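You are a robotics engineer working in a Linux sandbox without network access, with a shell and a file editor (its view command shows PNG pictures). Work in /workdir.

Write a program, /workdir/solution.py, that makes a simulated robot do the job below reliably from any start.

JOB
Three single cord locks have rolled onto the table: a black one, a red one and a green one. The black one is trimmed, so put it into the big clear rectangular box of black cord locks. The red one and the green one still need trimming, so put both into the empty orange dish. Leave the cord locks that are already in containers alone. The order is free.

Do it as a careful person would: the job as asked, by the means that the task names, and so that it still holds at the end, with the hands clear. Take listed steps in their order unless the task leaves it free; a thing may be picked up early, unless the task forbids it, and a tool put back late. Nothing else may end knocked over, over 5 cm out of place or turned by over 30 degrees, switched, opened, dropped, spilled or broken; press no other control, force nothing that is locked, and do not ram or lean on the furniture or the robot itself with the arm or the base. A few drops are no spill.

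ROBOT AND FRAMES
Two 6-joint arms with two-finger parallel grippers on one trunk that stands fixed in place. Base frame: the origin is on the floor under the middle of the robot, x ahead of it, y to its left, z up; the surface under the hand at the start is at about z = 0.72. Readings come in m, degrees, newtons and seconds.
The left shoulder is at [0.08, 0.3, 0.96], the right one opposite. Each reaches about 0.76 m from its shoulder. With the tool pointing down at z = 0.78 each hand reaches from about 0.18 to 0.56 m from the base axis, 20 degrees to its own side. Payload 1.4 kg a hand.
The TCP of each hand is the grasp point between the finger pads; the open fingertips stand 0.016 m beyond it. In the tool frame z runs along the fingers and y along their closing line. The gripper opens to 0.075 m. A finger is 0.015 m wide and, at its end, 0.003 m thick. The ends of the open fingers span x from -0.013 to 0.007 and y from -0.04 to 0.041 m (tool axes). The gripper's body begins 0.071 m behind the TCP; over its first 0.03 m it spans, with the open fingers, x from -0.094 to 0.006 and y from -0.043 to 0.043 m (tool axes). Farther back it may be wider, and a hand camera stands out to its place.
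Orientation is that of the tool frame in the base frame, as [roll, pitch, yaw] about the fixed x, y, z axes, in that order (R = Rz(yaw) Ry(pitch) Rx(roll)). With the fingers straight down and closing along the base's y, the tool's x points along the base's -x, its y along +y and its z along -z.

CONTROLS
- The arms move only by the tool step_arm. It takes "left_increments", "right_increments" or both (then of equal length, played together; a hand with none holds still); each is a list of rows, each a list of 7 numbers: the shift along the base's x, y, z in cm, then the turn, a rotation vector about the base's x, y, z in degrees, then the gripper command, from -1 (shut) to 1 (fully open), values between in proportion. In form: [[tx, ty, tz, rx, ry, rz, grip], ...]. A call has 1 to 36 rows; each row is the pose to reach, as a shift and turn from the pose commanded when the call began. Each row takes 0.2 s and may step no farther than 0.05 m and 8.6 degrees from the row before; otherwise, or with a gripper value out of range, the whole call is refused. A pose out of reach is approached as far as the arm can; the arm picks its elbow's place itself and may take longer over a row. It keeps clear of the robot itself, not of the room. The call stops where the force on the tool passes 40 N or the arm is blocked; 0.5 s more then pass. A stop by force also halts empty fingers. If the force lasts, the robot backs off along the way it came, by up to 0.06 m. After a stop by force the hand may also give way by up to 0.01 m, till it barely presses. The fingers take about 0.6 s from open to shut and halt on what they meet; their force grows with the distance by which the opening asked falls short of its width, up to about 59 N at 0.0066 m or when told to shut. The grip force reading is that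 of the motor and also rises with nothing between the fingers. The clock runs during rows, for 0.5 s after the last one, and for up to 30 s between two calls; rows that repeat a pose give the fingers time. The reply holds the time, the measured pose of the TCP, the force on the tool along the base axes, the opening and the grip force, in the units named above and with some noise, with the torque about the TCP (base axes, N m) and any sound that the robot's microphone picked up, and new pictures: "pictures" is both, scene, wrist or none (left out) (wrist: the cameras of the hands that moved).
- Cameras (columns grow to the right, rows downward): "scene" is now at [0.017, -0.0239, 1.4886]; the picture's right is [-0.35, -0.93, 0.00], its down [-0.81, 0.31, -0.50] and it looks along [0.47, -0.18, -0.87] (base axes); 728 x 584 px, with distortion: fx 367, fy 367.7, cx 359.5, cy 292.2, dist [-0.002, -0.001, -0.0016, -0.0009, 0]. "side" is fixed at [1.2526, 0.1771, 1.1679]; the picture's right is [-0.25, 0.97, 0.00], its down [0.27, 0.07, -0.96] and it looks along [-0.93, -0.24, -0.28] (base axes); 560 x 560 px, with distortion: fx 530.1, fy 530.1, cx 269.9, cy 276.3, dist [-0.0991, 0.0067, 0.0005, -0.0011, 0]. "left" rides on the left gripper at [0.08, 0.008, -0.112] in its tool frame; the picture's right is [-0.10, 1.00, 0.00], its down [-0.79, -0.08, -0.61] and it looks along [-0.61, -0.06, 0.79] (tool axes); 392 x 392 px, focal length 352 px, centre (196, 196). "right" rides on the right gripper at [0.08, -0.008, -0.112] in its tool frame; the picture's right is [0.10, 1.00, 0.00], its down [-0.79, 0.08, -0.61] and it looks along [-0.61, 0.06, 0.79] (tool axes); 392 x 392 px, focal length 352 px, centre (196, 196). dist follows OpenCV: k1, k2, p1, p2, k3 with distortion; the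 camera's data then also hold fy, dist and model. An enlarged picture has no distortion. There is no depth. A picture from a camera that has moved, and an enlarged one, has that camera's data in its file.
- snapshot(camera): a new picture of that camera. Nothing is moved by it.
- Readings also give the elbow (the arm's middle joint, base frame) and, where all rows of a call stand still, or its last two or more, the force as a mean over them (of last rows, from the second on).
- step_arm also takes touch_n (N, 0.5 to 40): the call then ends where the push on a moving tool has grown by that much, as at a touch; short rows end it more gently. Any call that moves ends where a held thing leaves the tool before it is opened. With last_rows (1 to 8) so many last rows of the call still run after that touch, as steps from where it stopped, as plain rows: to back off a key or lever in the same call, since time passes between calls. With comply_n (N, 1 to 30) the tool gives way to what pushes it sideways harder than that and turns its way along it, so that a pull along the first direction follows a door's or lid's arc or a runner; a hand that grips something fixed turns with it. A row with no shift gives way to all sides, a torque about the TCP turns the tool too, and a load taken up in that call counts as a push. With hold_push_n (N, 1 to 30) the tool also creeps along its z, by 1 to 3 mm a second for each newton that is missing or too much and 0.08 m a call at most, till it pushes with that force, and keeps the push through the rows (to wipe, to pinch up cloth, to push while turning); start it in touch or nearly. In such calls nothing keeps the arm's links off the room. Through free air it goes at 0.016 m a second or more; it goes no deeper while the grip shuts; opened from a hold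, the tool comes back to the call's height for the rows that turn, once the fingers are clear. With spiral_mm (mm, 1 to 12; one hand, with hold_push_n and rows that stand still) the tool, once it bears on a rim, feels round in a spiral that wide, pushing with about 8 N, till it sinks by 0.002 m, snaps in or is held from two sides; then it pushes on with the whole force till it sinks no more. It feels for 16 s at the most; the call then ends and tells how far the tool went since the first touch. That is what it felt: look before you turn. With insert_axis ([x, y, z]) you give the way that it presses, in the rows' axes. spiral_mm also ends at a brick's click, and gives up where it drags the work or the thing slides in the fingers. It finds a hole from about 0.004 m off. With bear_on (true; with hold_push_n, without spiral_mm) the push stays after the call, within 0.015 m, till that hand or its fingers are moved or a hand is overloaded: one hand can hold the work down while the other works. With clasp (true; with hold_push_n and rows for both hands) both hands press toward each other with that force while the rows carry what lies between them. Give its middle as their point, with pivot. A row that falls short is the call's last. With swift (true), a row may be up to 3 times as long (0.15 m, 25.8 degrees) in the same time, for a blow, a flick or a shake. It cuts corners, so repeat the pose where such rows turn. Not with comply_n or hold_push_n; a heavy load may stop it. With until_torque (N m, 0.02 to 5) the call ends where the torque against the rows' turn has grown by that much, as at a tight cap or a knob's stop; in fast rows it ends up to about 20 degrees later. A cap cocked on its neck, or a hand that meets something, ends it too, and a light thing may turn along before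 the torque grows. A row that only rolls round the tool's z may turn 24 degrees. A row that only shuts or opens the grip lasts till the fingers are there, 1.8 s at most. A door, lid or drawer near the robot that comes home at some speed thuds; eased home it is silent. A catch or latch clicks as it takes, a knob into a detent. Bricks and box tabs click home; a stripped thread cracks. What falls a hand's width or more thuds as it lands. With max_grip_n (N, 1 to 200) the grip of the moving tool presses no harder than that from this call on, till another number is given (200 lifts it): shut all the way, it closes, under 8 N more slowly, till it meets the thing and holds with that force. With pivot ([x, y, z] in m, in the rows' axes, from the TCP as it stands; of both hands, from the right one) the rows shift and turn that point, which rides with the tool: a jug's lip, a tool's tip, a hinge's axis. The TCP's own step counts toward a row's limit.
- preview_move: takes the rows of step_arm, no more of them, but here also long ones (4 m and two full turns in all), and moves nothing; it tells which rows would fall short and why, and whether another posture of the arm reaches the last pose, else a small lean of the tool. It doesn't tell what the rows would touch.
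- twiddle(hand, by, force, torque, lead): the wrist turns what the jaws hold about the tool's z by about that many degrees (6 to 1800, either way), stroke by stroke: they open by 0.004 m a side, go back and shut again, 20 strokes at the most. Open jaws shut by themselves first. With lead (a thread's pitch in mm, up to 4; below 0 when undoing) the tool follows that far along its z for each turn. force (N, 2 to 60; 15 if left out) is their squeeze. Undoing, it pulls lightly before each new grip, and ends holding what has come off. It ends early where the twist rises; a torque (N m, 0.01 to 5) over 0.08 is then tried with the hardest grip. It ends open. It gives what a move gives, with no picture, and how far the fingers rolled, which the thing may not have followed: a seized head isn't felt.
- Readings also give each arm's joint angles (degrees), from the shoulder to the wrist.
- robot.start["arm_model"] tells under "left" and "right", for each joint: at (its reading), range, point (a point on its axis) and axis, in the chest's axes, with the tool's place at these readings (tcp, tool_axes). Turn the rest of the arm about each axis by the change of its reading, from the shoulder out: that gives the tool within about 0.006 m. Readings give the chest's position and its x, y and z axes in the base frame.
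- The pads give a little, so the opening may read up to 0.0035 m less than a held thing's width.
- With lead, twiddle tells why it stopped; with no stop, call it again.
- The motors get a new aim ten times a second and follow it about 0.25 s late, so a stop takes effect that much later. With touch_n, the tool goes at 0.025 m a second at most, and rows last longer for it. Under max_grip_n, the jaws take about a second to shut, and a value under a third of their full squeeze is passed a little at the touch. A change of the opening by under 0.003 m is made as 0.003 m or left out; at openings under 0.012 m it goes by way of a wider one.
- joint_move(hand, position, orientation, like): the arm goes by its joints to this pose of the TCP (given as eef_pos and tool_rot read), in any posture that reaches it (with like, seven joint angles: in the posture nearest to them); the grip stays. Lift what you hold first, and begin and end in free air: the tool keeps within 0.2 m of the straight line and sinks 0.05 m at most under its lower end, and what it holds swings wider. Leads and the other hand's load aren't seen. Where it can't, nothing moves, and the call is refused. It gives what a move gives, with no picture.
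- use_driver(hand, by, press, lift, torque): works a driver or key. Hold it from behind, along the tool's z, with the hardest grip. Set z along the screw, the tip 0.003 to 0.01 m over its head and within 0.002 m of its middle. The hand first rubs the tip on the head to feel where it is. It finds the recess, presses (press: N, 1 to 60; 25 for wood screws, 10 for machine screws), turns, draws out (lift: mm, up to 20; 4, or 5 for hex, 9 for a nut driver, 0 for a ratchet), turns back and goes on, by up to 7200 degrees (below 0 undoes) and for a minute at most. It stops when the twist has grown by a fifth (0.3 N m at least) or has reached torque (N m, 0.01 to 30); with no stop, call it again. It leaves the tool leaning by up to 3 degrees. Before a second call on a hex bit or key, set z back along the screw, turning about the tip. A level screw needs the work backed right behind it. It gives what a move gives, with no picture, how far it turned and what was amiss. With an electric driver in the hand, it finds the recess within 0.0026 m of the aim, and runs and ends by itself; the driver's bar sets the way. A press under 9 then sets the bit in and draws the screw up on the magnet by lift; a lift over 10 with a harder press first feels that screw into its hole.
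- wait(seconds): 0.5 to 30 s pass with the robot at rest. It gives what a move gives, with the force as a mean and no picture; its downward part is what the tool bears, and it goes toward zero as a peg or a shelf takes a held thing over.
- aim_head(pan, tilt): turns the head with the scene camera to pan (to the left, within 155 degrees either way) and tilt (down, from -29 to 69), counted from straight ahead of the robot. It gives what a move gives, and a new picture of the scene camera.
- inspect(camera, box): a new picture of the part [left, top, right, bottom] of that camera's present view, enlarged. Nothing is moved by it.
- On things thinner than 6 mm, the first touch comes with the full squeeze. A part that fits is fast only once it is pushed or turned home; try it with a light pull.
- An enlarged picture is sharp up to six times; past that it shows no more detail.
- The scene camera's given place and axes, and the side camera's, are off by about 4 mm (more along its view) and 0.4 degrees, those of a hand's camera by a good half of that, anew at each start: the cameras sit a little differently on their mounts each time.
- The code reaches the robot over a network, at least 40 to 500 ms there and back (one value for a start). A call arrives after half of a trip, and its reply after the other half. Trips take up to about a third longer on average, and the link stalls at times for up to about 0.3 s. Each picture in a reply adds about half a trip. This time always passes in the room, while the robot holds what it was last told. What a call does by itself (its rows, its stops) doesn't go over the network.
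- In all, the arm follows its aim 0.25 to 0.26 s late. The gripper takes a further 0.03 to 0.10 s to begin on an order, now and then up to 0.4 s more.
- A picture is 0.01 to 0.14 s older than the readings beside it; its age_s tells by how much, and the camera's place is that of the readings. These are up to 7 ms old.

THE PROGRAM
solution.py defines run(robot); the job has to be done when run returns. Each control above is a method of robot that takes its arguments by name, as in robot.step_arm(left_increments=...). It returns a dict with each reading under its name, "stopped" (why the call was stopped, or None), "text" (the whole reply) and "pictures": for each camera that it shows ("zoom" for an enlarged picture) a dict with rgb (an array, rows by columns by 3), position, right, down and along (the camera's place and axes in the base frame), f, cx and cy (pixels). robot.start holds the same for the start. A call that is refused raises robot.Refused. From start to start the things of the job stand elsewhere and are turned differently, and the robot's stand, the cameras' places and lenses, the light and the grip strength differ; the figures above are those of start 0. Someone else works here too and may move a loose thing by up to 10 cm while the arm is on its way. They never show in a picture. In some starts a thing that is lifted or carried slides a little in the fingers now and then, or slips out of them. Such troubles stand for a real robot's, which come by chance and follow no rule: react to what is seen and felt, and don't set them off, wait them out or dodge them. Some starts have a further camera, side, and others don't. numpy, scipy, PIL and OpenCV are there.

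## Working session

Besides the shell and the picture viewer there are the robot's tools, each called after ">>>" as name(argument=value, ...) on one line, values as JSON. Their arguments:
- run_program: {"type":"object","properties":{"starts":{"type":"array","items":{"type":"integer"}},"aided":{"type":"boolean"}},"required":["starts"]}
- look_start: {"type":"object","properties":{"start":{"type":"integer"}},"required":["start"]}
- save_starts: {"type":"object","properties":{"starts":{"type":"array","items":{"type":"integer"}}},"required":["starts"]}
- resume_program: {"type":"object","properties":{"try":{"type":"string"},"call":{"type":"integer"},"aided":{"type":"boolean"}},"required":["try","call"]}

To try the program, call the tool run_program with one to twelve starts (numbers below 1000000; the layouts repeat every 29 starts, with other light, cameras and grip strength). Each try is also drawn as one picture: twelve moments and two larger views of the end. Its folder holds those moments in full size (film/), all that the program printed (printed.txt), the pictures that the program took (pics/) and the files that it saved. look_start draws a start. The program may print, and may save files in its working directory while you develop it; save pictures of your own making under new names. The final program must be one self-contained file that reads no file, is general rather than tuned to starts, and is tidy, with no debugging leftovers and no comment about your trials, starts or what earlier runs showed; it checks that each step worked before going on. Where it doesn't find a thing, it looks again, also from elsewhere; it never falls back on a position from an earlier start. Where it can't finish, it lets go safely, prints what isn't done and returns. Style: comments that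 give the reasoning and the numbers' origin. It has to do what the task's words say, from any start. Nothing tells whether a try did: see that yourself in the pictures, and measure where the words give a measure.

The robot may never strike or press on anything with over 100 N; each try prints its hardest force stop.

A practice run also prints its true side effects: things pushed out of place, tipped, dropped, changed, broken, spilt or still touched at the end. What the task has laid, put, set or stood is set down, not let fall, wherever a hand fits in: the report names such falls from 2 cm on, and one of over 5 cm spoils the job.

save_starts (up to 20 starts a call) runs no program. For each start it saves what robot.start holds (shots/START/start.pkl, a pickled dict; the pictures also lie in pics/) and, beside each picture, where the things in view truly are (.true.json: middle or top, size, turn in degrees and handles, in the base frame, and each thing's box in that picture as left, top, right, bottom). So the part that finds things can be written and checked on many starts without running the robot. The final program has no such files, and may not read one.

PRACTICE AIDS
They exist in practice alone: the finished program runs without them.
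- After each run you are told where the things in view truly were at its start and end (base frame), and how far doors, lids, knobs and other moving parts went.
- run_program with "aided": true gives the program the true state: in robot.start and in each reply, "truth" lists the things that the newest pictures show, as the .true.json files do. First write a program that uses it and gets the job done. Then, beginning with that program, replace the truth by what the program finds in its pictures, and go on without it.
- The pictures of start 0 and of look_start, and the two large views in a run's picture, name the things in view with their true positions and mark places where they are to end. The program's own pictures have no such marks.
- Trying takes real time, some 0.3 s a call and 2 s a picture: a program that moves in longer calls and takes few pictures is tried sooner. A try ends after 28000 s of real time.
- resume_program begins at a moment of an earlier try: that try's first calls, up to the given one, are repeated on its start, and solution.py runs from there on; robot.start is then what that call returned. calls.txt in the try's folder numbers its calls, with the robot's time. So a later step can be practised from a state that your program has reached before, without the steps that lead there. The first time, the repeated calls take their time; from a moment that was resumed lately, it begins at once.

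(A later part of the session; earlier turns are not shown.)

View /tmp/a.png

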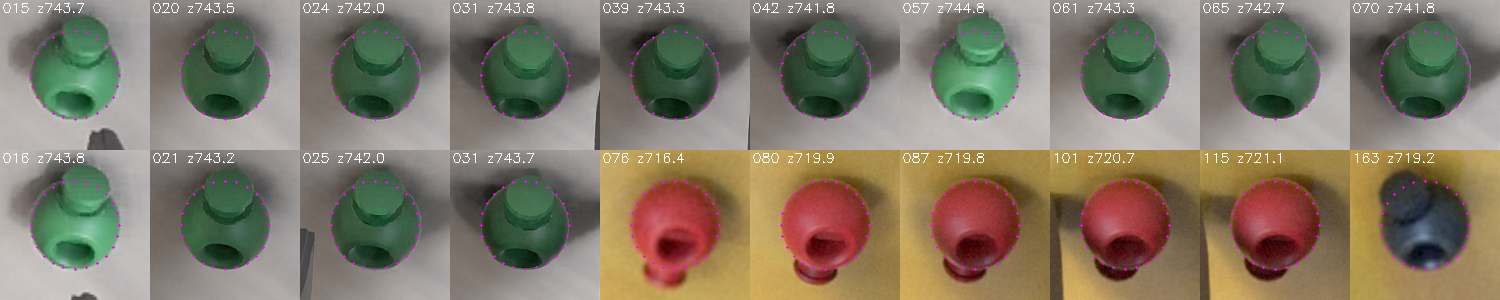

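```bash
cd /workdir && ls && wc -l src/*.py && cat src/a_head.py src/b_kin.py src/d_arm.py
```

```text
dev
pics
runs
shots
solution.py
src
start0
   54 src/a_head.py
  106 src/b_kin.py
  273 src/c_see.py
  212 src/d_arm.py
  206 src/e_plan.py
  334 src/f_job.py
   22 src/z_dev.py
 1207 total
"""Sort three loose cord locks: black into the clear box, red and green into the dish.

The head camera finds the box, the dish and the locks. A hand's camera then
guides its fingers onto a lock, and the same views calibrate the arm, whose
readings are some degrees off. The box is deep and far, so as a rule only one
arm fits into it: the other one first lays the black lock where that arm can
take it.
"""
from dataclasses import dataclass

import cv2
import numpy as np
from scipy.optimize import least_squares
from scipy.spatial import ConvexHull
from scipy.spatial.transform import Rotation

# Sizes in metres, measured in enlarged pictures and by touch.
TABLE = 0.72
FLOOR = TABLE + 0.004  # inside the dish
HEAP = TABLE + 0.031  # the top of the two layers of locks in the box
LOCK_R = 0.0078  # a lock is a ball with a flat above and below ...
LOCK_MID = 0.0064  # ... so that its middle is this high over what it lies on,
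CAP_END, CAP_R = 0.0128, 0.0045  # and its sprung plunger ends in a cap
DISH_R, DISH_FLOOR_R, DISH_TOP = 0.1, 0.058, TABLE + 0.037
BOX_HALF = np.array([0.1565, 0.1425])  # to the outside of the rim
BOX_TOP, BOX_RIM, BOX_TAPER = TABLE + 0.135, 0.013, 0.09
TABLE_AREA = np.array([[0.1, -0.5], [1.0, 0.5]])  # searched: all that the arms reach ahead, and a box's width
COLOURS = ("red", "green", "black")


@dataclass(eq=False)
class Lock:
    colour: str
    pos: np.ndarray  # the ball's middle
    plunger: float  # azimuth of the plunger, degrees
    by_head: bool  # found by the head camera, so fit to calibrate an arm


@dataclass
class Box:
    centre: np.ndarray  # x, y
    axes: np.ndarray  # rows: along the long side, along the short side

    def local(self, points):
        return (points[..., :2] - self.centre) @ self.axes.T

    def outside(self, points):
        """Level distance from the rim's outline, negative within it."""
        over = abs(self.local(points)) - BOX_HALF
        return np.linalg.norm(np.maximum(over, 0), axis=-1) + np.minimum(over.max(-1), 0)

    def corners(self, inset=0.0):
        signs = np.array([[1, 1], [1, -1], [-1, -1], [-1, 1]])
        return self.centre + (signs * (BOX_HALF - inset)) @ self.axes

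# ---------------------------------------------------------------- arm geometry

SIDE = {"left": 1, "right": -1}
# From robot.start["arm_model"]: upper arm, forearm, pitch joint to wrist
# centre, wrist centre to TCP along the tool's z and along its x.
UPPER, FORE, WRIST, HAND, HAND_X = 0.264, 0.2522, 0.074, 0.1664, 0.044
# Shoulder to pitch joint at the most: just short of straight, and on the way,
# where the sag must not push a command out of reach nor the elbow snap through.
SPAN, EASY_SPAN = 0.5145, 0.502
TIP = 0.016  # the fingertips' z in tool axes
# Degrees, as counted in forward(): within the stops by more than the readings'
# errors, and with the turret and the elbow well clear of the robot's trunk.
JOINT_RANGE = np.array([[-80, -25, -150, -96, -70, -112], [80, 110, 0, 68, 70, 112]])
UP = np.array([0.0, 0.0, 1.0])


def dot(a, b):
    return (a * b).sum(-1)


def turret(side):
    """Where the arm's upright first axis stands, at the shoulder's height."""
    return np.array([0.06, 0.3 * SIDE[side], 0.96])


def in_plane(azimuth, elevation):
    return np.stack([np.cos(elevation) * np.cos(azimuth),
                     np.cos(elevation) * np.sin(azimuth), np.sin(elevation)], -1)


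def forward(side, q):
    """Tool pose for q = (turret, shoulder, elbow, pitch, yaw, roll) in radians.

    Also gives the elbow, the pitch joint and the wrist centre.
    """
    azimuth, yaw, roll = q[..., 0], q[..., 4:5], q[..., 5:6]
    slope = np.cumsum(q[..., 1:4], -1)
    out, link = in_plane(azimuth, 0 * azimuth), in_plane(azimuth, slope[..., 2])
    across = np.cross(UP, out)
    elbow = turret(side) + 0.02 * out + UPPER * in_plane(azimuth, slope[..., 0])
    pitch = elbow + FORE * in_plane(azimuth, slope[..., 1])
    wrist = pitch + WRIST * link
    z = np.cos(yaw) * link + np.sin(yaw) * across
    x = np.cross(across, link)
    x = np.cos(roll) * x + np.sin(roll) * np.cross(z, x)
    rot = np.stack([x, np.cross(z, x), z], -1)
    return wrist + HAND_X * x + HAND * z, rot, (elbow, pitch, wrist)


def inverse(side, pos, rot, span=SPAN):
    """Joint angles (elbow up) and by how much the pose lies out of reach.

    That is negative within reach and infinite past a joint's stop. A pose
    that is too far is drawn in toward the turret.
    """
    x, z = rot[..., 0], rot[..., 2]
    wrist = pos - HAND_X * x - HAND * z - turret(side)
    azimuth = np.arctan2(wrist[..., 1], wrist[..., 0])
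    out = in_plane(azimuth, 0 * azimuth)
    across = np.cross(UP, out)
    slope = np.arctan2(z[..., 2], dot(z, out))
    slope = np.where(slope > np.pi / 2, slope - 2 * np.pi, slope)
    link = in_plane(azimuth, slope)
    x0 = np.cross(across, link)
    pitch = wrist - WRIST * link - 0.02 * out
    far, high = dot(pitch, out), pitch[..., 2]
    beyond = far - np.sqrt(np.maximum(span ** 2 - high ** 2, 0))
    far = far - np.maximum(beyond, 0)
    span2 = far ** 2 + high ** 2
    elbow = -np.arccos(np.clip((span2 - UPPER ** 2 - FORE ** 2) / (2 * UPPER * FORE), -1, 1))
    shoulder = np.arctan2(high, far) - np.arctan2(FORE * np.sin(elbow), UPPER + FORE * np.cos(elbow))
    q = np.stack([azimuth, shoulder, elbow, slope - shoulder - elbow,
                  np.arcsin(np.clip(dot(z, across), -1, 1)),
                  np.arctan2(dot(x, np.cross(z, x0)), dot(x, x0))], -1)
    free = ((np.degrees(q) > JOINT_RANGE[0]) & (np.degrees(q) < JOINT_RANGE[1])).all(-1)
    return q, np.where(free, beyond, np.inf)


def attitude(azimuth, lean, incline):
    """Tool axes with the fingers leaning from straight down toward an azimuth.

    Degrees. The camera trails underneath, and the closing line runs across
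    that azimuth, inclined from level by the last angle.
    """
    angles = np.stack(np.broadcast_arrays(azimuth, incline, 180.0 - np.asarray(lean)), -1)
    return Rotation.from_euler("ZXY", angles.reshape(-1, 3), degrees=True).as_matrix()


def hand_spheres(side, gap):
    """The hand as spheres (x, y, z, radius in tool axes), from its data sheet and pictures."""
    lines = [[(-0.044, 0, -0.09, 0.031), (-0.044, 0, -HAND, 0.038)],  # motors
             [(0, 0, -0.117, 0.006), (0.075, 0.008 * SIDE[side], -0.117, 0.006)]]  # camera stalk
    for sign in (-1, 1):
        finger = [(0.011, 0.035, -0.055), (0.009, 0.02, -0.025), (0.007, 0.005, 0), (0.005, 0.003, TIP),
                  (-0.006, 0.003, TIP), (-0.02, 0.006, 0), (-0.045, 0.015, -0.03), (-0.09, 0.035, -0.055)]
        lines.append([(x, sign * (gap / 2 + y), z, 0) for x, y, z in finger + finger[:1]])
        lines.append([(x, sign * 0.048, -0.07, 0.006) for x in (-0.09, 0.004)])
    lines += [[(x, y, -0.07, 0.006) for y in (-0.048, 0.048)] for x in (-0.09, 0.004)]
    spheres = [np.array([(0.088, 0.008 * SIDE[side], -0.12, 0.016)])]  # camera
    for line in map(np.array, lines):
        for a, b in zip(line, line[1:]):
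            # No gap may be wider than the box's rim, or that could slip through.
            count = int(np.linalg.norm(b[:3] - a[:3]) / (0.012 + a[3])) + 2
            spheres.append(np.linspace(a, b, count))
    return np.unique(np.vstack(spheres).round(5), axis=0)

# ------------------------------------------------------------------------ arm

OPEN_GAP = 0.03  # 7 mm to spare on each side of a lock
GRIP_N = 12  # ample for two grams, and gentle on the plastic
# How far the joints' true angles may lie from their readings (together 2 to 6
# degrees at the hand), and the TCP from where the head camera would place it.
OFFSET_SPREAD = np.radians([0.8, 1.0, 1.5, 2.8, 2.0, 2.0])
PLACE_SPREAD = np.array([0.008, 0.008, 0.004])
# A joint that reverses stands still for this much of its command, held by
# friction. These are the least amounts: more would make it overshoot.
PLAY = np.radians([0.5, 1.2, 0.2, 0.1, 0.1, 0.1])
ROW_TURNS = np.radians([4, 3.5, 5, 7, 7, 7])  # of each joint in a row; faster, the soft arm swings


class Setback(Exception):
    """A step did not work; the job goes on from a new look at the table."""


class Arm:
    """One arm, moved and seen in the frame in which the head camera finds things."""

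    def __init__(self, robot, side):
        self.robot, self.side = robot, side
        self.grip = 1.0
        self.lead = np.zeros(6)  # of the command over each joint, within its play
        self.note(robot.start)
        self.home = self.reading
        pic, (pos, rot) = robot.start["pictures"][side], self.reading
        self.size = pic["rgb"].shape
        self.lens = {key: pic[key] for key in ("f", "cx", "cy")}
        self.mount = {key: pic[key] @ rot for key in AXES}
        self.mount["position"] = (pic["position"] - pos) @ rot
        self.mount_errors = []
        self.check_mount(pic); self.mount_errors = []  # DEV
        self.sightings = {}  # for each lock, pairs of a reading and its place in tool axes
        self.calibrate()

    def note(self, reply):
        angles = reply[self.side + "_tool_rot"]
        self.reading = (np.array(reply[self.side + "_eef_pos"]),
                        Rotation.from_euler("xyz", angles, degrees=True).as_matrix())
        self.gap = reply[self.side + "_finger_gap"]
        self.push_up = reply[self.side + "_contact_force"][2]

    def corrected(self, reading, errors):
        """The true pose for a reading, given six joint offsets and a shift."""
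        q = inverse(self.side, *reading)[0]
        pos, rot, _ = forward(self.side, np.array([q, q + errors[:6]]))
        return reading[0] + pos[1] - pos[0] + errors[6:], rot[1]

    def calibrate(self):
        """Fit the errors so that the locks seen from the hand lie where the head saw them."""
        def misfits(errors):
            rows = [errors[:6] / OFFSET_SPREAD, (self.corrected(self.home, errors)[0] - self.home[0]) / PLACE_SPREAD]
            for lock, views in self.sightings.items():
                poses = [self.corrected(reading, errors) for reading, _ in views]
                places = np.array([pos + rot @ (seen + self.mount_error) for (pos, rot), (_, seen) in zip(poses, views)])
                # The hand's views agree with each other better than with the
                # head's, and across the line of sight better than along it.
                sight = unit(poses[-1][1] @ (views[-1][1] - self.mount["position"]))
                spread = places - places.mean(0)
                spread -= 0.7 * np.outer(spread @ sight, sight)
                rows += [spread.ravel() / 0.0006, (places.mean(0) - lock.pos) / 0.002]
            return np.concatenate(rows)

        self.errors = least_squares(misfits, np.zeros(9), x_scale=0.01, loss="soft_l1").x

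    @property
    def pose(self):
        return self.corrected(self.reading, self.errors)

    @property
    def mount_error(self):
        return np.median(self.mount_errors, 0) if self.mount_errors else np.zeros(3)

    @property
    def holds(self):
        """A lock is 13 to 21 mm across, and the pads give a little."""
        return self.grip < -0.9 and 0.009 < self.gap < 0.024

    def joints(self, pos, rot, span=SPAN):
        return inverse(self.side, pos - self.errors[6:], rot, span)

    def at_ease(self, pos, rot):
        """The pose, drawn in if it would all but straighten the elbow."""
        return forward(self.side, self.joints(pos, rot, EASY_SPAN)[0])[0] + self.errors[6:], rot

    def check_mount(self, pic):
        """Measure the camera's place against the fingertips, if they stand out."""
        error = find_fingertips({**pic, **self.mount}, self.gap)
        log("   mount", self.side, None if error is None else error * 1000)  # DEV
        if error is not None:
            self.mount_errors.append(error)

    def camera(self, pic=None):
        """A picture of the hand's camera (or its whole view) from its true place."""
        pos, rot = self.pose
        axes = {key: rot @ self.mount[key] for key in AXES}
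        return {**(pic or self.lens), **axes, "position": pos + rot @ (self.mount["position"] + self.mount_error)}

    def zoom(self, points, margin):
        """An enlarged picture; its data also tell where the arm has come to rest."""
        pic = enlarge(self.robot, self.side, self.camera(), self.size, points, margin)
        rot = sum(np.outer(pic[key], self.mount[key]) for key in AXES)
        self.reading = (pic["position"] - rot @ self.mount["position"], Rotation.from_matrix(rot).as_matrix())
        return self.camera(pic)

    def step(self, rows):
        """Play rows of shift (cm) and turn (degrees); a stopped call is a setback."""
        rows = [[float(value) for value in row] + [self.grip] for row in rows]
        reply = self.robot.step_arm(**{self.side + "_increments": rows}, max_grip_n=GRIP_N)
        self.note(reply)
        log("   step", self.side, len(rows), self.reading[0] * 1000, "gap", self.gap, reply[self.side + "_finger_force"], "F", reply[self.side + "_contact_force"], "el", reply[self.side + "_joint angles"][3], reply["stopped"] or "", *["SHORT " + str(v)[:90] for k, v in reply.items() if "out of reach" in k])  # DEV
        if reply["stopped"]:
            raise Setback(f"the {self.side} arm stopped: {reply['stopped']}")

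    def set_gap(self, gap):
        self.grip = gap / 0.0375 - 1
        self.step(np.zeros((5, 6)))

    def drive(self, path):
        """Play a row for each set of true joint angles, leading them by their play.

        Rows count from the present reading, which takes out the sag so far.
        """
        path = np.vstack([inverse(self.side, *self.reading)[0], path - self.errors[:6]])
        leads = [self.lead]
        for change in np.diff(path, axis=0):
            leads.append(np.clip(leads[-1] + PLAY * change / np.radians(0.08), -PLAY / 2, PLAY / 2))
        self.lead = leads[-1]
        pos, rot, _ = forward(self.side, path + leads)
        self.step(np.c_[100 * (pos[1:] - pos[0]), Rotation.from_matrix(rot[1:] @ rot[0].T).as_rotvec(degrees=True)])
        log("   step joints", self.side, len(path) - 1, *np.degrees([path[-1] - path[0], leads[-1] - leads[0], inverse(self.side, *self.reading)[0] - path[0], leads[-1]]).round(2).tolist())  # DEV

    def line(self, start, end, bow=0.0, span=SPAN):
        """Joint angles along a straight or sideways bowed way between two poses.

        The tool turns as the joints would, which keeps them off their stops.
        """
        (a, _), (b, _) = start, end
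        qa, qb = self.joints(*start)[0], self.joints(*end)[0]
        length = np.linalg.norm(b - a) + 2 * abs(bow)
        count = int(max(length / 0.01, np.degrees(abs(qb - qa)[[0, 3, 4, 5]]).max() / 2)) + 2
        part = np.linspace(0, 1, count)[:, None]
        aside = unit(np.cross(UP, b - a) + 1e-9)
        pos = a + part * (b - a) + bow * np.sin(np.pi * part) * aside
        return self.joints(pos, forward(self.side, qa + part * (qb - qa))[1], span)[0]

    def follow(self, path, pace):
        """Move through closely spaced joint angles, at most pace a row, easing in and out."""
        pos, rot, _ = forward(self.side, path)
        turns = Rotation.from_matrix(rot)
        need = np.max([np.linalg.norm(np.diff(pos, axis=0), axis=-1) / pace,
                       np.degrees((turns[1:] * turns[:-1].inv()).magnitude()) / 6,
                       (abs(np.diff(path, axis=0)) / ROW_TURNS).max(1)], 0)
        rows_so_far = np.r_[0, np.cumsum(need + 1e-9)]
        strides = np.convolve(np.ones(int(rows_so_far[-1]) + 1), np.ones(3))
        places = rows_so_far[-1] * np.cumsum(strides) / strides.sum()
        q = np.stack([np.interp(places, rows_so_far, angles) for angles in path.T], -1)
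        for part in np.array_split(q, len(q) // 36 + 1):
            self.drive(part)
            # A row out of reach ends a call without counting as a stop.
            if np.linalg.norm(self.pose[0] - self.errors[6:] - forward(self.side, part[-1])[0]) > 0.05:
                raise Setback(f"the {self.side} arm did not get where it was sent")

    def go(self, pos, rot, within=0.005):
        """Go straight to a near pose in free air; friction and sag can leave a first move 2 cm off."""
        within += max(self.joints(pos, rot)[1], 0)
        for _ in range(3):
            if np.linalg.norm(self.pose[0] - pos) > within:
                log("   go", self.side, "by", (pos - self.pose[0]) * 1000)  # DEV
                self.follow(self.line(self.pose, (pos, rot)), 0.012)
        if np.linalg.norm(self.pose[0] - pos) > within + 0.012:
            raise Setback(f"the {self.side} arm did not get where it was sent")

    def creep(self, in_tool, target, within, patience):
        """Bring a point of the tool to a target in steps that make any touch a soft one.

        Each joint is steered to its own angle, since they stick one by one.
        Gives up once so much command has had no effect, and returns that amount:
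        pushing on against a thing would only wind up the soft wrist.
        """
        def left():
            pos, rot = self.pose
            return target - pos - rot @ in_tool

        rot = self.pose[1]
        goal = self.joints(target - rot @ in_tool, rot)[0]
        swallowed = 0.0
        for _ in range(8 + int(np.linalg.norm(left()) / 0.003)):
            way = left()
            if (abs(way) < within).all() or swallowed > patience or (swallowed > 0.003 and self.push_up > 7):
                break
            now, length = self.joints(*self.pose)[0], np.linalg.norm(way)
            stride = min(length, 0.005)
            self.drive((now + (goal - now) * stride / length)[None])
            swallowed = swallowed + stride if length - np.linalg.norm(left()) < 0.4 * stride else 0.0
        return swallowed

    def lower(self, in_tool, target, within):
        """Creep to just over a target, then straight down; tells whether something was in the way.

        The push is then taken off, or the fingers would skid as they open or shut.
        """
        self.creep(in_tool, target + 0.005 * UP, np.array([within, within, 0.003]), 0.016)
        pos, rot = self.pose
        below = at_height(pos + rot @ in_tool, target[2])
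        swallowed = self.creep(in_tool, below, np.array([np.inf, np.inf, 0.0007]), 0.006)
        if swallowed > 0.003:
            self.step([[0, 0, 100 * swallowed, 0, 0, 0]])
        return swallowed > 0.003
```

```bash
cd /workdir && cat src/c_see.py
```

```text
# -------------------------------------------------------------------- pictures

AXES = ("right", "down", "along")
CELL = LOCK_R / 8  # of the views in which locks are sought


def at_height(xy, z):
    xy = np.asarray(xy, float)[..., :2]
    return np.concatenate([xy, np.full(xy.shape[:-1] + (1,), z)], -1)


def unit(v):
    return v / np.linalg.norm(v, axis=-1, keepdims=True)


def circle(count):
    angles = np.arange(count) * 2 * np.pi / count
    return np.stack([np.cos(angles), np.sin(angles)], -1)


def grid(low, high, step):
    return np.stack(np.meshgrid(np.arange(low[0], high[0], step),
                                np.arange(low[1], high[1], step), indexing="ij"), -1)


def project(pic, points):
    """Pixels of base-frame points; enlarged pictures have no distortion."""
    d = points - pic["position"]
    depth = np.maximum(d @ pic["along"], 1e-3)
    return np.stack([pic["cx"] + pic["f"] * (d @ pic["right"]) / depth,
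                     pic["cy"] + pic["f"] * (d @ pic["down"]) / depth], -1)


def sample(image, pixels):
    """Values at a 2-D array of pixel places, 0 outside the picture."""
    pixels = (pixels - 0.5).astype(np.float32)
    return cv2.remap(image.astype(np.float32), pixels[..., 0], pixels[..., 1], cv2.INTER_LINEAR)


def enlarge(robot, camera, view, size, points, margin):
    """A new picture of the part of a camera's view that shows the points and a margin round them."""
    pixels = project(view, points)
    border = margin * view["f"] / np.linalg.norm(points - view["position"], axis=-1).min()
    limit = np.array([size[1], size[0]])
    low = np.clip(pixels.min(0) - border, 0, limit - 40)
    high = np.clip(pixels.max(0) + border, low + 40, limit)
    return robot.inspect(camera=camera, box=[int(v) for v in (*low, *high)])["pictures"]["zoom"]


def top_view(pic, z, step):
    """The picture as laid on a level plane over the table, and each cell's x, y."""
    cells = grid(*TABLE_AREA, step)
    return sample(pic["rgb"], project(pic, at_height(cells, z))), cells


def disc_kernel(inner, outer):
    """Mean over a ring, radii in cells."""
    n = int(np.ceil(outer))
    radius = np.hypot(*np.mgrid[-n:n + 1, -n:n + 1])
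    ring = ((radius >= inner) & (radius <= outer)).astype(np.float32)
    return ring / ring.sum()


def paleness(rgb, colour):
    """High on wood, yellow sheet and dish, low on a lock of that colour; a ratio ignores shadows."""
    r, g = (rgb[..., i].astype(np.float32) + 8 for i in (0, 1))
    return {"red": g / r, "green": r / g, "black": r}[colour]


def colour_of(rgb):
    r, g, b = np.asarray(rgb, float) + 4
    if r > 1.9 * g and r > 1.5 * b:
        return "red"
    if g > 1.45 * r and g > 1.12 * b:
        return "green"
    return "black" if b > 0.65 * max(r, g) else None


def find_dish(pic):
    """The middle of the orange disc of the dish's size, or None."""
    step = 0.002
    view, cells = top_view(pic, DISH_TOP, step)
    r, g, b = np.moveaxis(view, -1, 0) + 1
    # Red things in the room have less green, brown wood has less blue.
    orange = ((r > 1.5 * g) & (g > 0.24 * r) & (b > 0.14 * r) & (r > 1.6 * b) & (r > 90)).astype(np.float32)
    inside, rim, around = (cv2.filter2D(orange, -1, disc_kernel(a / step, c / step), borderType=cv2.BORDER_CONSTANT)
                           for a, c in ((0, DISH_R), (DISH_R - 0.01, DISH_R), (DISH_R, DISH_R + 0.01)))
    score = inside + rim - 2 * around
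    best = np.unravel_index(score.argmax(), score.shape)
    return cells[best] if score[best] > 0.9 else None


def rim_contrast(pic, blue, centres, yaw):
    """How well a box's rim fits at each centre: 0 not at all, 1 all round.

    The rim is a band of double plastic, bluer than what lies beside it. On the
    side that faces the camera its skirt hides the edge, so that one is left out.
    """
    axes = np.array([[np.cos(yaw), np.sin(yaw)], [-np.sin(yaw), np.cos(yaw)]])
    along = np.linspace(-0.85, 0.85, 14)[:, None]
    view = unit(np.mean(centres, 0) - pic["position"][:2])
    total = weight = 0
    for i, sign in ((0, 1), (0, -1), (1, 1), (1, -1)):
        normal = sign * axes[i]
        edge = centres[:, None] + BOX_HALF[i] * normal + along * BOX_HALF[1 - i] * axes[1 - i]
        for inset, away in ((0.0, normal), (BOX_RIM, -normal)):
            if away @ view > -0.3:
                on, off = (sample(blue, project(pic, at_height(edge - inset * normal + d * away, BOX_TOP)))
                           for d in (-0.003, 0.003))
                total = total + np.tanh((on - off) / 0.08).mean(-1)
                weight += 1
    return total / weight, axes


def find_box(pic, known=None):
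    """The box from its rim, searched around each large heap of black, or None.

    A known box is kept while a good part of its rim still fits: an arm may hide the rest.
    """
    step = 0.004
    view, cells = top_view(pic, HEAP, step)
    black = ((view[..., 0] < 60) & (view[..., 2] > 1.15 * view[..., 0] + 2)).astype(np.float32)
    heap = cv2.filter2D(black, -1, disc_kernel(0, 0.11 / step), borderType=cv2.BORDER_CONSTANT)
    blue = np.log(cv2.GaussianBlur(pic["rgb"][..., 2].astype(np.float32), (0, 0), 1.0) + 20)
    best_score, best_box = 0.4, None
    if known:
        score = rim_contrast(pic, blue, known.centre[None], np.arctan2(*known.axes[0, ::-1]))[0][0]
        log("   known box", score * 100)  # DEV
        if score > 0.35:
            return known
    while heap.max() > 0.25:
        centre = cells[np.unravel_index(heap.argmax(), heap.shape)]
        heap[np.linalg.norm(cells - centre, axis=-1) < 0.2] = 0
        yaw = 0.0
        for reach, fine, turn, fine_turn in ((0.09, 0.004, 90, 2.0), (0.005, 0.001, 2, 0.5)):
            offsets = np.arange(-reach, reach + fine / 2, fine)
            centres = centre + np.stack(np.meshgrid(offsets, offsets), -1).reshape(-1, 2)
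            yaws = yaw + np.radians(np.arange(-turn, turn + fine_turn / 2, fine_turn))
            fits = [rim_contrast(pic, blue, centres, a) for a in yaws]
            scores = np.array([fit[0] for fit in fits])
            i, j = np.unravel_index(scores.argmax(), scores.shape)
            yaw, centre = yaws[i], centres[j]
        if scores[i, j] > best_score:
            best_score, best_box = scores[i, j], Box(centre, fits[i][1])
    return best_box


def spots_of(view, colour):
    """Row, column and contrast of each lock-sized spot of a colour in a view of CELL-sized cells."""
    radius = LOCK_R / CELL
    pale = np.log(paleness(view, colour))
    contrast = cv2.filter2D(pale, -1, disc_kernel(1.4 * radius, 2 * radius))
    contrast -= cv2.filter2D(pale, -1, disc_kernel(0, 0.75 * radius))
    peaks = (contrast > 0.25) & (contrast == cv2.dilate(contrast, np.ones((int(2 * radius),) * 2)))
    mean = cv2.filter2D(view, -1, disc_kernel(0, 0.7 * radius))
    return [(i, j, contrast[i, j]) for i, j in zip(*np.nonzero(peaks)) if colour_of(mean[i, j]) == colour]


def loose_spots(pic, colour):
    """The x, y of what may be a single lock of a colour on the table, the most distinct first."""
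    view, cells = top_view(pic, TABLE + LOCK_MID, CELL)
    spots = []
    for i, j, contrast in spots_of(view, colour):
        core, ground = (sample(view, (np.array([j, i]) + 0.5 + share * LOCK_R / CELL * circle(24))[None])[0]
                        for share in (0.5, 1.75))
        # The plunger, a neighbour or the table's edge may darken part of the
        # ground round it. A blue ground is another container, not the table or the dish.
        paler = paleness(ground, colour) > 1.3 * paleness(core, colour).mean()
        bare = np.mean(paler & (ground[:, 2] < 1.3 * ground[:, 0]))
        if bare > 0.55:
            spots.append((bare * contrast, cells[i, j]))
    return [xy for _, xy in sorted(spots, key=lambda spot: -spot[0])]


def facing_plane(pic, point):
    """Two unit vectors across the line of sight to a point, and its range."""
    sight = unit(point - pic["position"])
    right = unit(np.cross(pic["down"], sight))
    return np.array([right, np.cross(sight, right)]), np.linalg.norm(point - pic["position"])


def fit_ball(pic, guess):
    """A lock's middle from its outline, whose size gives the range, or None.

    The outline is the circle with the sharpest edge all round. Colour alone
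    would make it too small: the glossy rim mirrors the ground.
    """
    plane, distance = facing_plane(pic, guess)
    cells = 32  # to a radius
    patch = sample(pic["rgb"], project(pic, guess + grid((-2, -2), (2, 2), 1 / cells) @ plane * LOCK_R))
    brightness = cv2.GaussianBlur(patch.mean(-1), (0, 0), 5)[..., None] + 15
    spokes = circle(72)
    spokes = spokes[abs(spokes @ plane[:, 2]) < LOCK_MID / LOCK_R]  # the others end at a flat
    best = np.array([0.0, 0.0, 1.0])  # the circle's middle and radius
    for step, blur, count in ((0.05, 1.5, (23, 23, 9)), (0.015, 0.8, (11, 11, 9)), (0.004, 0.8, (9, 9, 9))):
        circles = best + step * (np.indices(count).reshape(3, -1).T - np.array(count) // 2)
        points = (circles[:, None, :2] + circles[:, None, 2:] * spokes + 2) * cells
        slopes = [sample(slope, points[..., ::-1] + 0.5) for slope in
                  np.gradient(cv2.GaussianBlur(patch, (0, 0), blur) / brightness, axis=(0, 1))]
        across, along = (np.linalg.norm(slopes[0] * way[:, :1] + slopes[1] * way[:, 1:], axis=-1)
                         for way in (spokes, spokes[:, ::-1] * [1, -1]))
        edges = np.maximum(across - along, 0)
        i = np.log1p(edges / 0.05).mean(1).argmax()
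        best = circles[i]
    # Locks reach 0.07 to 0.3 here, other dark things 0.03 at the most.
    if np.median(edges[i]) < 0.045:
        return None
    sight = unit(guess + LOCK_R * best[:2] @ plane - pic["position"])
    return pic["position"] + sight * np.hypot(distance / best[2], LOCK_R)


def find_lock(pic, guess, reach, colour):
    """The middle of the lock of that colour nearest to the line of sight to a point, or None."""
    half = reach + 2 * LOCK_R
    cells = guess + grid((-half, -half), (half, half), CELL) @ facing_plane(pic, guess)[0]
    spots = [cells[i, j] for i, j, _ in spots_of(sample(pic["rgb"], project(pic, cells)), colour)
             if np.linalg.norm(cells[i, j] - guess) < reach]
    for spot in sorted(spots, key=lambda spot: np.linalg.norm(spot - guess)):
        middle = fit_ball(pic, spot)
        if middle is not None:
            return fit_ball(pic, middle)
    return None


def plunger_azimuth(pic, middle, colour):
    """The level direction in which the plunger best explains the dark beside the ball."""
    plane, _ = facing_plane(pic, middle)
    scale = 20 / LOCK_R  # cells per metre
    offsets = np.stack(np.meshgrid(np.arange(-40, 41), np.arange(-40, 41)), -1) / scale
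    pale = np.log(paleness(sample(pic["rgb"], project(pic, middle + offsets @ plane)), colour))
    radius = np.linalg.norm(offsets, axis=-1) / LOCK_R
    beside = (radius > 1.05) & (radius < 2)
    dark = np.clip(0.5 * (np.median(pale[radius < 0.9]) + np.median(pale[beside])) - pale, -0.3, 0.3)
    scores, azimuths = [], np.arange(0, 360, 4)
    for azimuth in np.radians(azimuths):
        axis = in_plane(azimuth, 0.0)
        ring = CAP_R * circle(12) @ np.array([np.cross(UP, axis), UP])
        outline = np.vstack([ring + CAP_END * axis, 0.8 * ring + 0.007 * axis]) @ plane.T
        mask = np.zeros(pale.shape, np.uint8)
        cv2.fillConvexPoly(mask, cv2.convexHull(np.round(outline * scale + 40).astype(np.int32)), 1)
        scores.append(dark[beside & (mask > 0)].sum())
    return float(azimuths[np.argmax(scores)])


def find_fingertips(pic, gap):
    """How far the hand's camera sits from its given place, or None; all in tool axes.

    Each fingertip's outline is slid over the picture till it lies on the edge
    from dark to bright; the two shifts and their difference give all three axes.
    """
    bright = np.log(cv2.GaussianBlur(pic["rgb"][..., 0].astype(np.float32), (0, 0), 1.0) + 10)
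    pixel = pic["f"] / 0.15 / 1000  # pixels to a millimetre at the fingertips
    steps = np.arange(-7, 7.01, 0.125) * pixel
    shifts = np.stack(np.meshgrid(steps, steps), -1).reshape(-1, 2)
    tips, seen = [], []
    for sign in (-1, 1):
        # Outer edge, end and back edge of a finger, as averaged from many pictures.
        outline = np.array([[7.0, 4.6, 0], [5.0, 3.3, 16], [4.6, 0.5, 16], [-5.6, 0.5, 16], [-11.7, 0.5, 7.5]]) / 1000
        outline[:, 1] = sign * (outline[:, 1] + gap / 2)
        corners = project(pic, outline)
        part = np.linspace(0.1, 0.9, 6)[:, None, None]
        points = (corners[:-1] + part * np.diff(corners, axis=0)).reshape(-1, 2)
        normals = np.tile(unit(np.diff(corners, axis=0))[:, ::-1] * [1, -1], (6, 1))
        normals *= np.sign(dot(normals, points - corners.mean(0)))[:, None] * 0.4 * pixel
        rise = sample(bright, points + shifts[:, None] + normals) - sample(bright, points + shifts[:, None] - normals)
        score = np.tanh(rise / 0.4).mean(1)
        if score.max() < 0.5:
            return None
        tips.append(outline[2])
        seen.append(corners[2] + shifts[score.argmax()])
    fit = least_squares(lambda mm: (project(pic, tips - mm / 1000) - seen).ravel() / pixel, np.zeros(3))
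    return fit.x / 1000 if abs(fit.fun).max() < 0.5 and abs(fit.x).max() < 12 else None
```

```bash
cd /workdir && cat src/e_plan.py
```

```text
# ------------------------------------------------------------------- planning

# The attitudes to choose from: azimuth, lean and incline in degrees. A lean
# past 52 degrees would bring the hand's camera down on the table.
AZIMUTH, LEAN, INCLINE = (angles.ravel() for angles in np.meshgrid(
    np.arange(-180, 180, 7.5), np.r_[-30:40:5, 40:53:2], np.arange(-42, 43, 7)))
ATTITUDES = attitude(AZIMUTH, LEAN, INCLINE)
RELEASE_GAP = 0.024  # enough to let go; a narrow hand has more room
BACK_OFF = 0.07  # from the grasp to the first look: a lock 5 cm off is still in view


@dataclass
class Plan:
    cost: float  # 1 stands for a slight drawback, 10 for a grave one
    pos: np.ndarray = None  # the TCP's
    rot: np.ndarray = None
    spot: np.ndarray = None  # the lock's middle


def cheapest(plans):
    return min(plans, key=lambda plan: plan.cost, default=Plan(np.inf))


@dataclass
class Room:
    dish: np.ndarray  # x, y
    box: Box
    locks: list
    table: ConvexHull = None  # of all that was seen standing on the table

    def in_dish(self, points):
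        return np.linalg.norm(points[..., :2] - self.dish, axis=-1) < DISH_R - 0.01

    def resting(self, xy):
        """The middle of a lock that lies at x, y."""
        return at_height(xy, (FLOOR if self.in_dish(xy) else TABLE) + LOCK_MID)

    def on_table(self, points):
        """The least distance that there can be to the table's edge."""
        planes = self.table.equations
        return -(points[..., :2] @ planes[:, :2].T + planes[:, 2]).max(-1)

    def distance(self, points, but=None):
        """From points to the box's walls, the dish's wall and the locks, but one."""
        z = points[..., 2]
        out = self.box.outside(points)
        wall = np.maximum(out, -out - BOX_RIM - BOX_TAPER * np.maximum(BOX_TOP - z, 0))
        box = np.hypot(np.maximum(wall, 0), np.maximum(z - BOX_TOP, 0))
        radius = np.linalg.norm(points[..., :2] - self.dish, axis=-1)
        rim = np.hypot(np.maximum(radius - DISH_R, 0), np.maximum(z - DISH_TOP, 0))
        slope = (z - FLOOR + DISH_FLOOR_R - radius) * 0.7  # its wall rises at 45 degrees
        nearest = np.minimum(box, np.maximum(rim, slope * (radius < DISH_R)))
        for lock in self.locks:
            if lock is not but:
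                nearest = np.minimum(nearest, np.linalg.norm(points - lock.pos, axis=-1) - CAP_END)
        return nearest

    def clearance(self, arm, q, gap, but=None, every=1):
        """The least room round the hand and the forearm for each set of joint angles.

        Testing only every so many spheres gives a quick upper bound.
        """
        pos, rot, (elbow, pitch, wrist) = forward(arm.side, q)
        hand = hand_spheres(arm.side, gap)[::-every]
        links = np.stack([(wrist + pitch) / 2, pitch, 0.75 * pitch + 0.25 * elbow, (pitch + elbow) / 2], 1)
        points = np.concatenate([pos[:, None] + hand[:, :3] @ rot.transpose(0, 2, 1), links], 1) + arm.errors[6:]
        radii = np.r_[hand[:, 3], [0.04] * 4]
        room = self.distance(points, but) - radii
        # The fingers are meant to come down to the table or the heap; nothing behind them is.
        behind = np.r_[hand[:, 2] < -0.05, [True] * 4]
        ground = np.where(self.box.outside(points[:, behind]) < 0, HEAP, TABLE)
        return np.minimum(room.min(1), (points[:, behind, 2] - radii[behind] - ground).min(1))


def tightness(clearance):
    """The cost of little room; 3 cm cover all errors, 1 cm the calibrated ones."""
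    return np.where(clearance > 0.002, (np.maximum(0.03 - clearance, 0) / 0.01) ** 2, np.inf)


def best_pose(arm, room, spots, spot_costs, grips, costs, gap, but=None, back_off=0.0):
    """The best of all attitudes that bring the grip point to one of the spots.

    grips holds that point in tool axes and costs the cost, for each attitude.
    """
    best = Plan(np.inf)
    chosen = np.isfinite(costs)
    rots, costs = ATTITUDES[chosen], costs[chosen]
    offsets = (rots @ np.broadcast_to(grips, (len(chosen), 3))[chosen, :, None])[..., 0]
    now = arm.joints(*arm.pose)[0]
    for k in np.argsort(spot_costs):
        if spot_costs[k] + costs.min() >= best.cost:
            break
        pos = spots[k] - offsets
        q, beyond = arm.joints(pos, rots)
        # A pose just out of reach is kept: the arm may prove longer once calibrated.
        total = spot_costs[k] + costs + (np.maximum(beyond + 0.008, 0) / 0.004) ** 2 + np.clip(20 * beyond + 0.6, 0, 0.5)
        total += 0.3 * abs(q - now)[:, 4:].sum(1) + np.where(beyond < 0.025, 0, np.inf)
        hopeful = np.flatnonzero(total < best.cost)
        bound = total[hopeful] + tightness(room.clearance(arm, q[hopeful], gap, but, every=12))
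        order = np.argsort(bound)
        for first in range(0, len(order), 100):
            if bound[order[first]] >= best.cost:
                break
            part = hopeful[order[first:first + 100]]
            full = total[part] + tightness(room.clearance(arm, q[part], gap, but))
            if back_off:
                hover = arm.joints(pos[part] - back_off * rots[part, :, 2], rots[part])[0]
                full += 0.5 * tightness(room.clearance(arm, hover, gap, but))
            i = full.argmin()
            if full[i] < best.cost:
                best = Plan(full[i], pos[part[i]], rots[part[i]], spots[k])
    return best


def grip_points(rots):
    """Where a lock on the table lies between the open pads when their lowest corner all but touches."""
    down, height = -rots[..., 2, :], LOCK_MID - 0.0007
    middle = np.array([0.0, 0.0, TIP - height])
    corner = abs(down) @ np.array([0.007, OPEN_GAP / 2 + 0.002, height])
    way = down * [1, 0, 1]
    return middle + ((corner - height) / dot(way, way))[..., None] * way


def azimuth_of(rot):
    return np.degrees(np.arctan2(-rot[0, 1], rot[1, 1]))


def plunger_cost(plunger, azimuth):
    """Pads that close along the plunger meet its cap first and may spin the lock."""
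    return 2.5 * np.clip((abs((plunger - azimuth + 90) % 180 - 90) - 20) / 35, 0, 1)


def grasp_costs():
    """Upright and level is best; an incline leaves little of the pads on the ball."""
    return np.where(abs(INCLINE) < 22, (LEAN / 45) ** 2 + (INCLINE / 6) ** 2, np.inf)


def plan_grasp(arm, room, lock):
    costs = grasp_costs() + plunger_cost(lock.plunger, AZIMUTH)
    return best_pose(arm, room, [lock.pos], [0.0], grip_points(ATTITUDES), costs, OPEN_GAP, lock, BACK_OFF)


def tilt_costs(grasp):
    """A lock that is set down tilted rolls back onto its flat, so keep it level if possible."""
    return np.degrees(np.arccos(np.clip(ATTITUDES[:, 2] @ grasp.rot[2], -1, 1))) / 40


def plan_dish(arm, room, lock, grasp, grip):
    """A place on the dish's flat floor, apart from a lock that is there."""
    spots = at_height(room.dish + 0.022 * circle(8), FLOOR + LOCK_MID)
    return best_pose(arm, room, spots, np.zeros(len(spots)), grip, tilt_costs(grasp), RELEASE_GAP, lock)


def plan_box(arm, room, grip):
    """A place on the heap in the box. Letting go above it is the price of room over the near rim."""
    inner = BOX_HALF - 0.05
    xy = room.box.centre + np.stack(np.meshgrid(*np.linspace(-inner, inner, 8).T), -1).reshape(-1, 2) @ room.box.axes
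    falls = {0.003: 0.0, 0.012: 1.0, 0.022: 4.5, 0.032: 8.0}
    spots = np.vstack([at_height(xy, HEAP + LOCK_MID + fall) for fall in falls])
    # Attitudes that the wrist cannot take at the box's middle are not worth trying.
    middle = at_height(room.box.centre, HEAP)
    usable = np.isfinite(arm.joints(middle, ATTITUDES)[1]) & (AZIMUTH % 15 == 0)
    costs = np.where(usable, (LEAN / 60) ** 2, np.inf)
    return best_pose(arm, room, spots, np.repeat(list(falls.values()), len(xy)), grip, costs, RELEASE_GAP)


def plan_relay(giver, taker, room, lock, grasp, grip):
    """Where and how one arm lays a lock on the table so that the other can take it well."""
    spots = at_height(grid(*TABLE_AREA, 0.025).reshape(-1, 2), TABLE + LOCK_MID)
    free = (room.on_table(spots) > 0.02) & (room.distance(spots, lock) > 0.035)
    spots = spots[free & (room.box.outside(spots) > 0) & ~room.in_dish(spots)]
    spot_costs = 5 * np.linalg.norm(spots - lock.pos, axis=-1) + 40 * np.maximum(0.05 - room.on_table(spots), 0)
    take = best_pose(taker, room, spots, spot_costs, grip_points(ATTITUDES), grasp_costs(), OPEN_GAP, lock, BACK_OFF)
    if take.pos is None:
        return take
    plunger = lock.plunger + AZIMUTH - azimuth_of(grasp.rot)  # it turns with the hand
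    costs = 8 * tilt_costs(grasp) + plunger_cost(plunger, azimuth_of(take.rot))
    return best_pose(giver, room, [take.spot], [take.cost], grip, costs, RELEASE_GAP, lock)


def travel(arm, room, goal, but=None, carrying=False):
    """Go up, across and down, by the lowest way that has room all along.

    A lock that slips should have a short fall, and onto the table.
    """
    start = arm.pose
    best, best_cost = None, np.inf
    for height in np.arange(min(max(start[0][2], goal[0][2], TABLE + 0.07), TABLE + 0.25), TABLE + 0.26, 0.015):
        up, over = (arm.at_ease(at_height(pos, height), rot) for pos, rot in (start, goal))
        for bow in np.linalg.norm(up[0] - over[0]) * np.array([0, -0.15, 0.15, -0.3, 0.3]):
            across = arm.line(up, over, bow, EASY_SPAN)
            cost = 10 * height + 3 * abs(bow)
            cost += 20 * min(tightness(room.clearance(arm, across, arm.gap, but).min()), 50)
            if carrying:
                cost += 50 * max(-room.on_table(forward(arm.side, across)[0] + arm.errors[6:]).min(), 0)
            if cost < best_cost:
                best, best_cost = (up, across, over), cost
    up, across, over = best
    log("  travel", arm.side, "height", up[0][2] * 1000, "clear", 1000 * room.clearance(arm, across, arm.gap, but).min())  # DEV
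    if best_cost > 200:
        raise Setback(f"no clear way for the {arm.side} arm")
    arm.go(*up, within=0.008)
    arm.follow(across, 0.025 if carrying else 0.03)
    arm.go(*over, within=0.012)
    arm.go(*goal, within=0.008)
```

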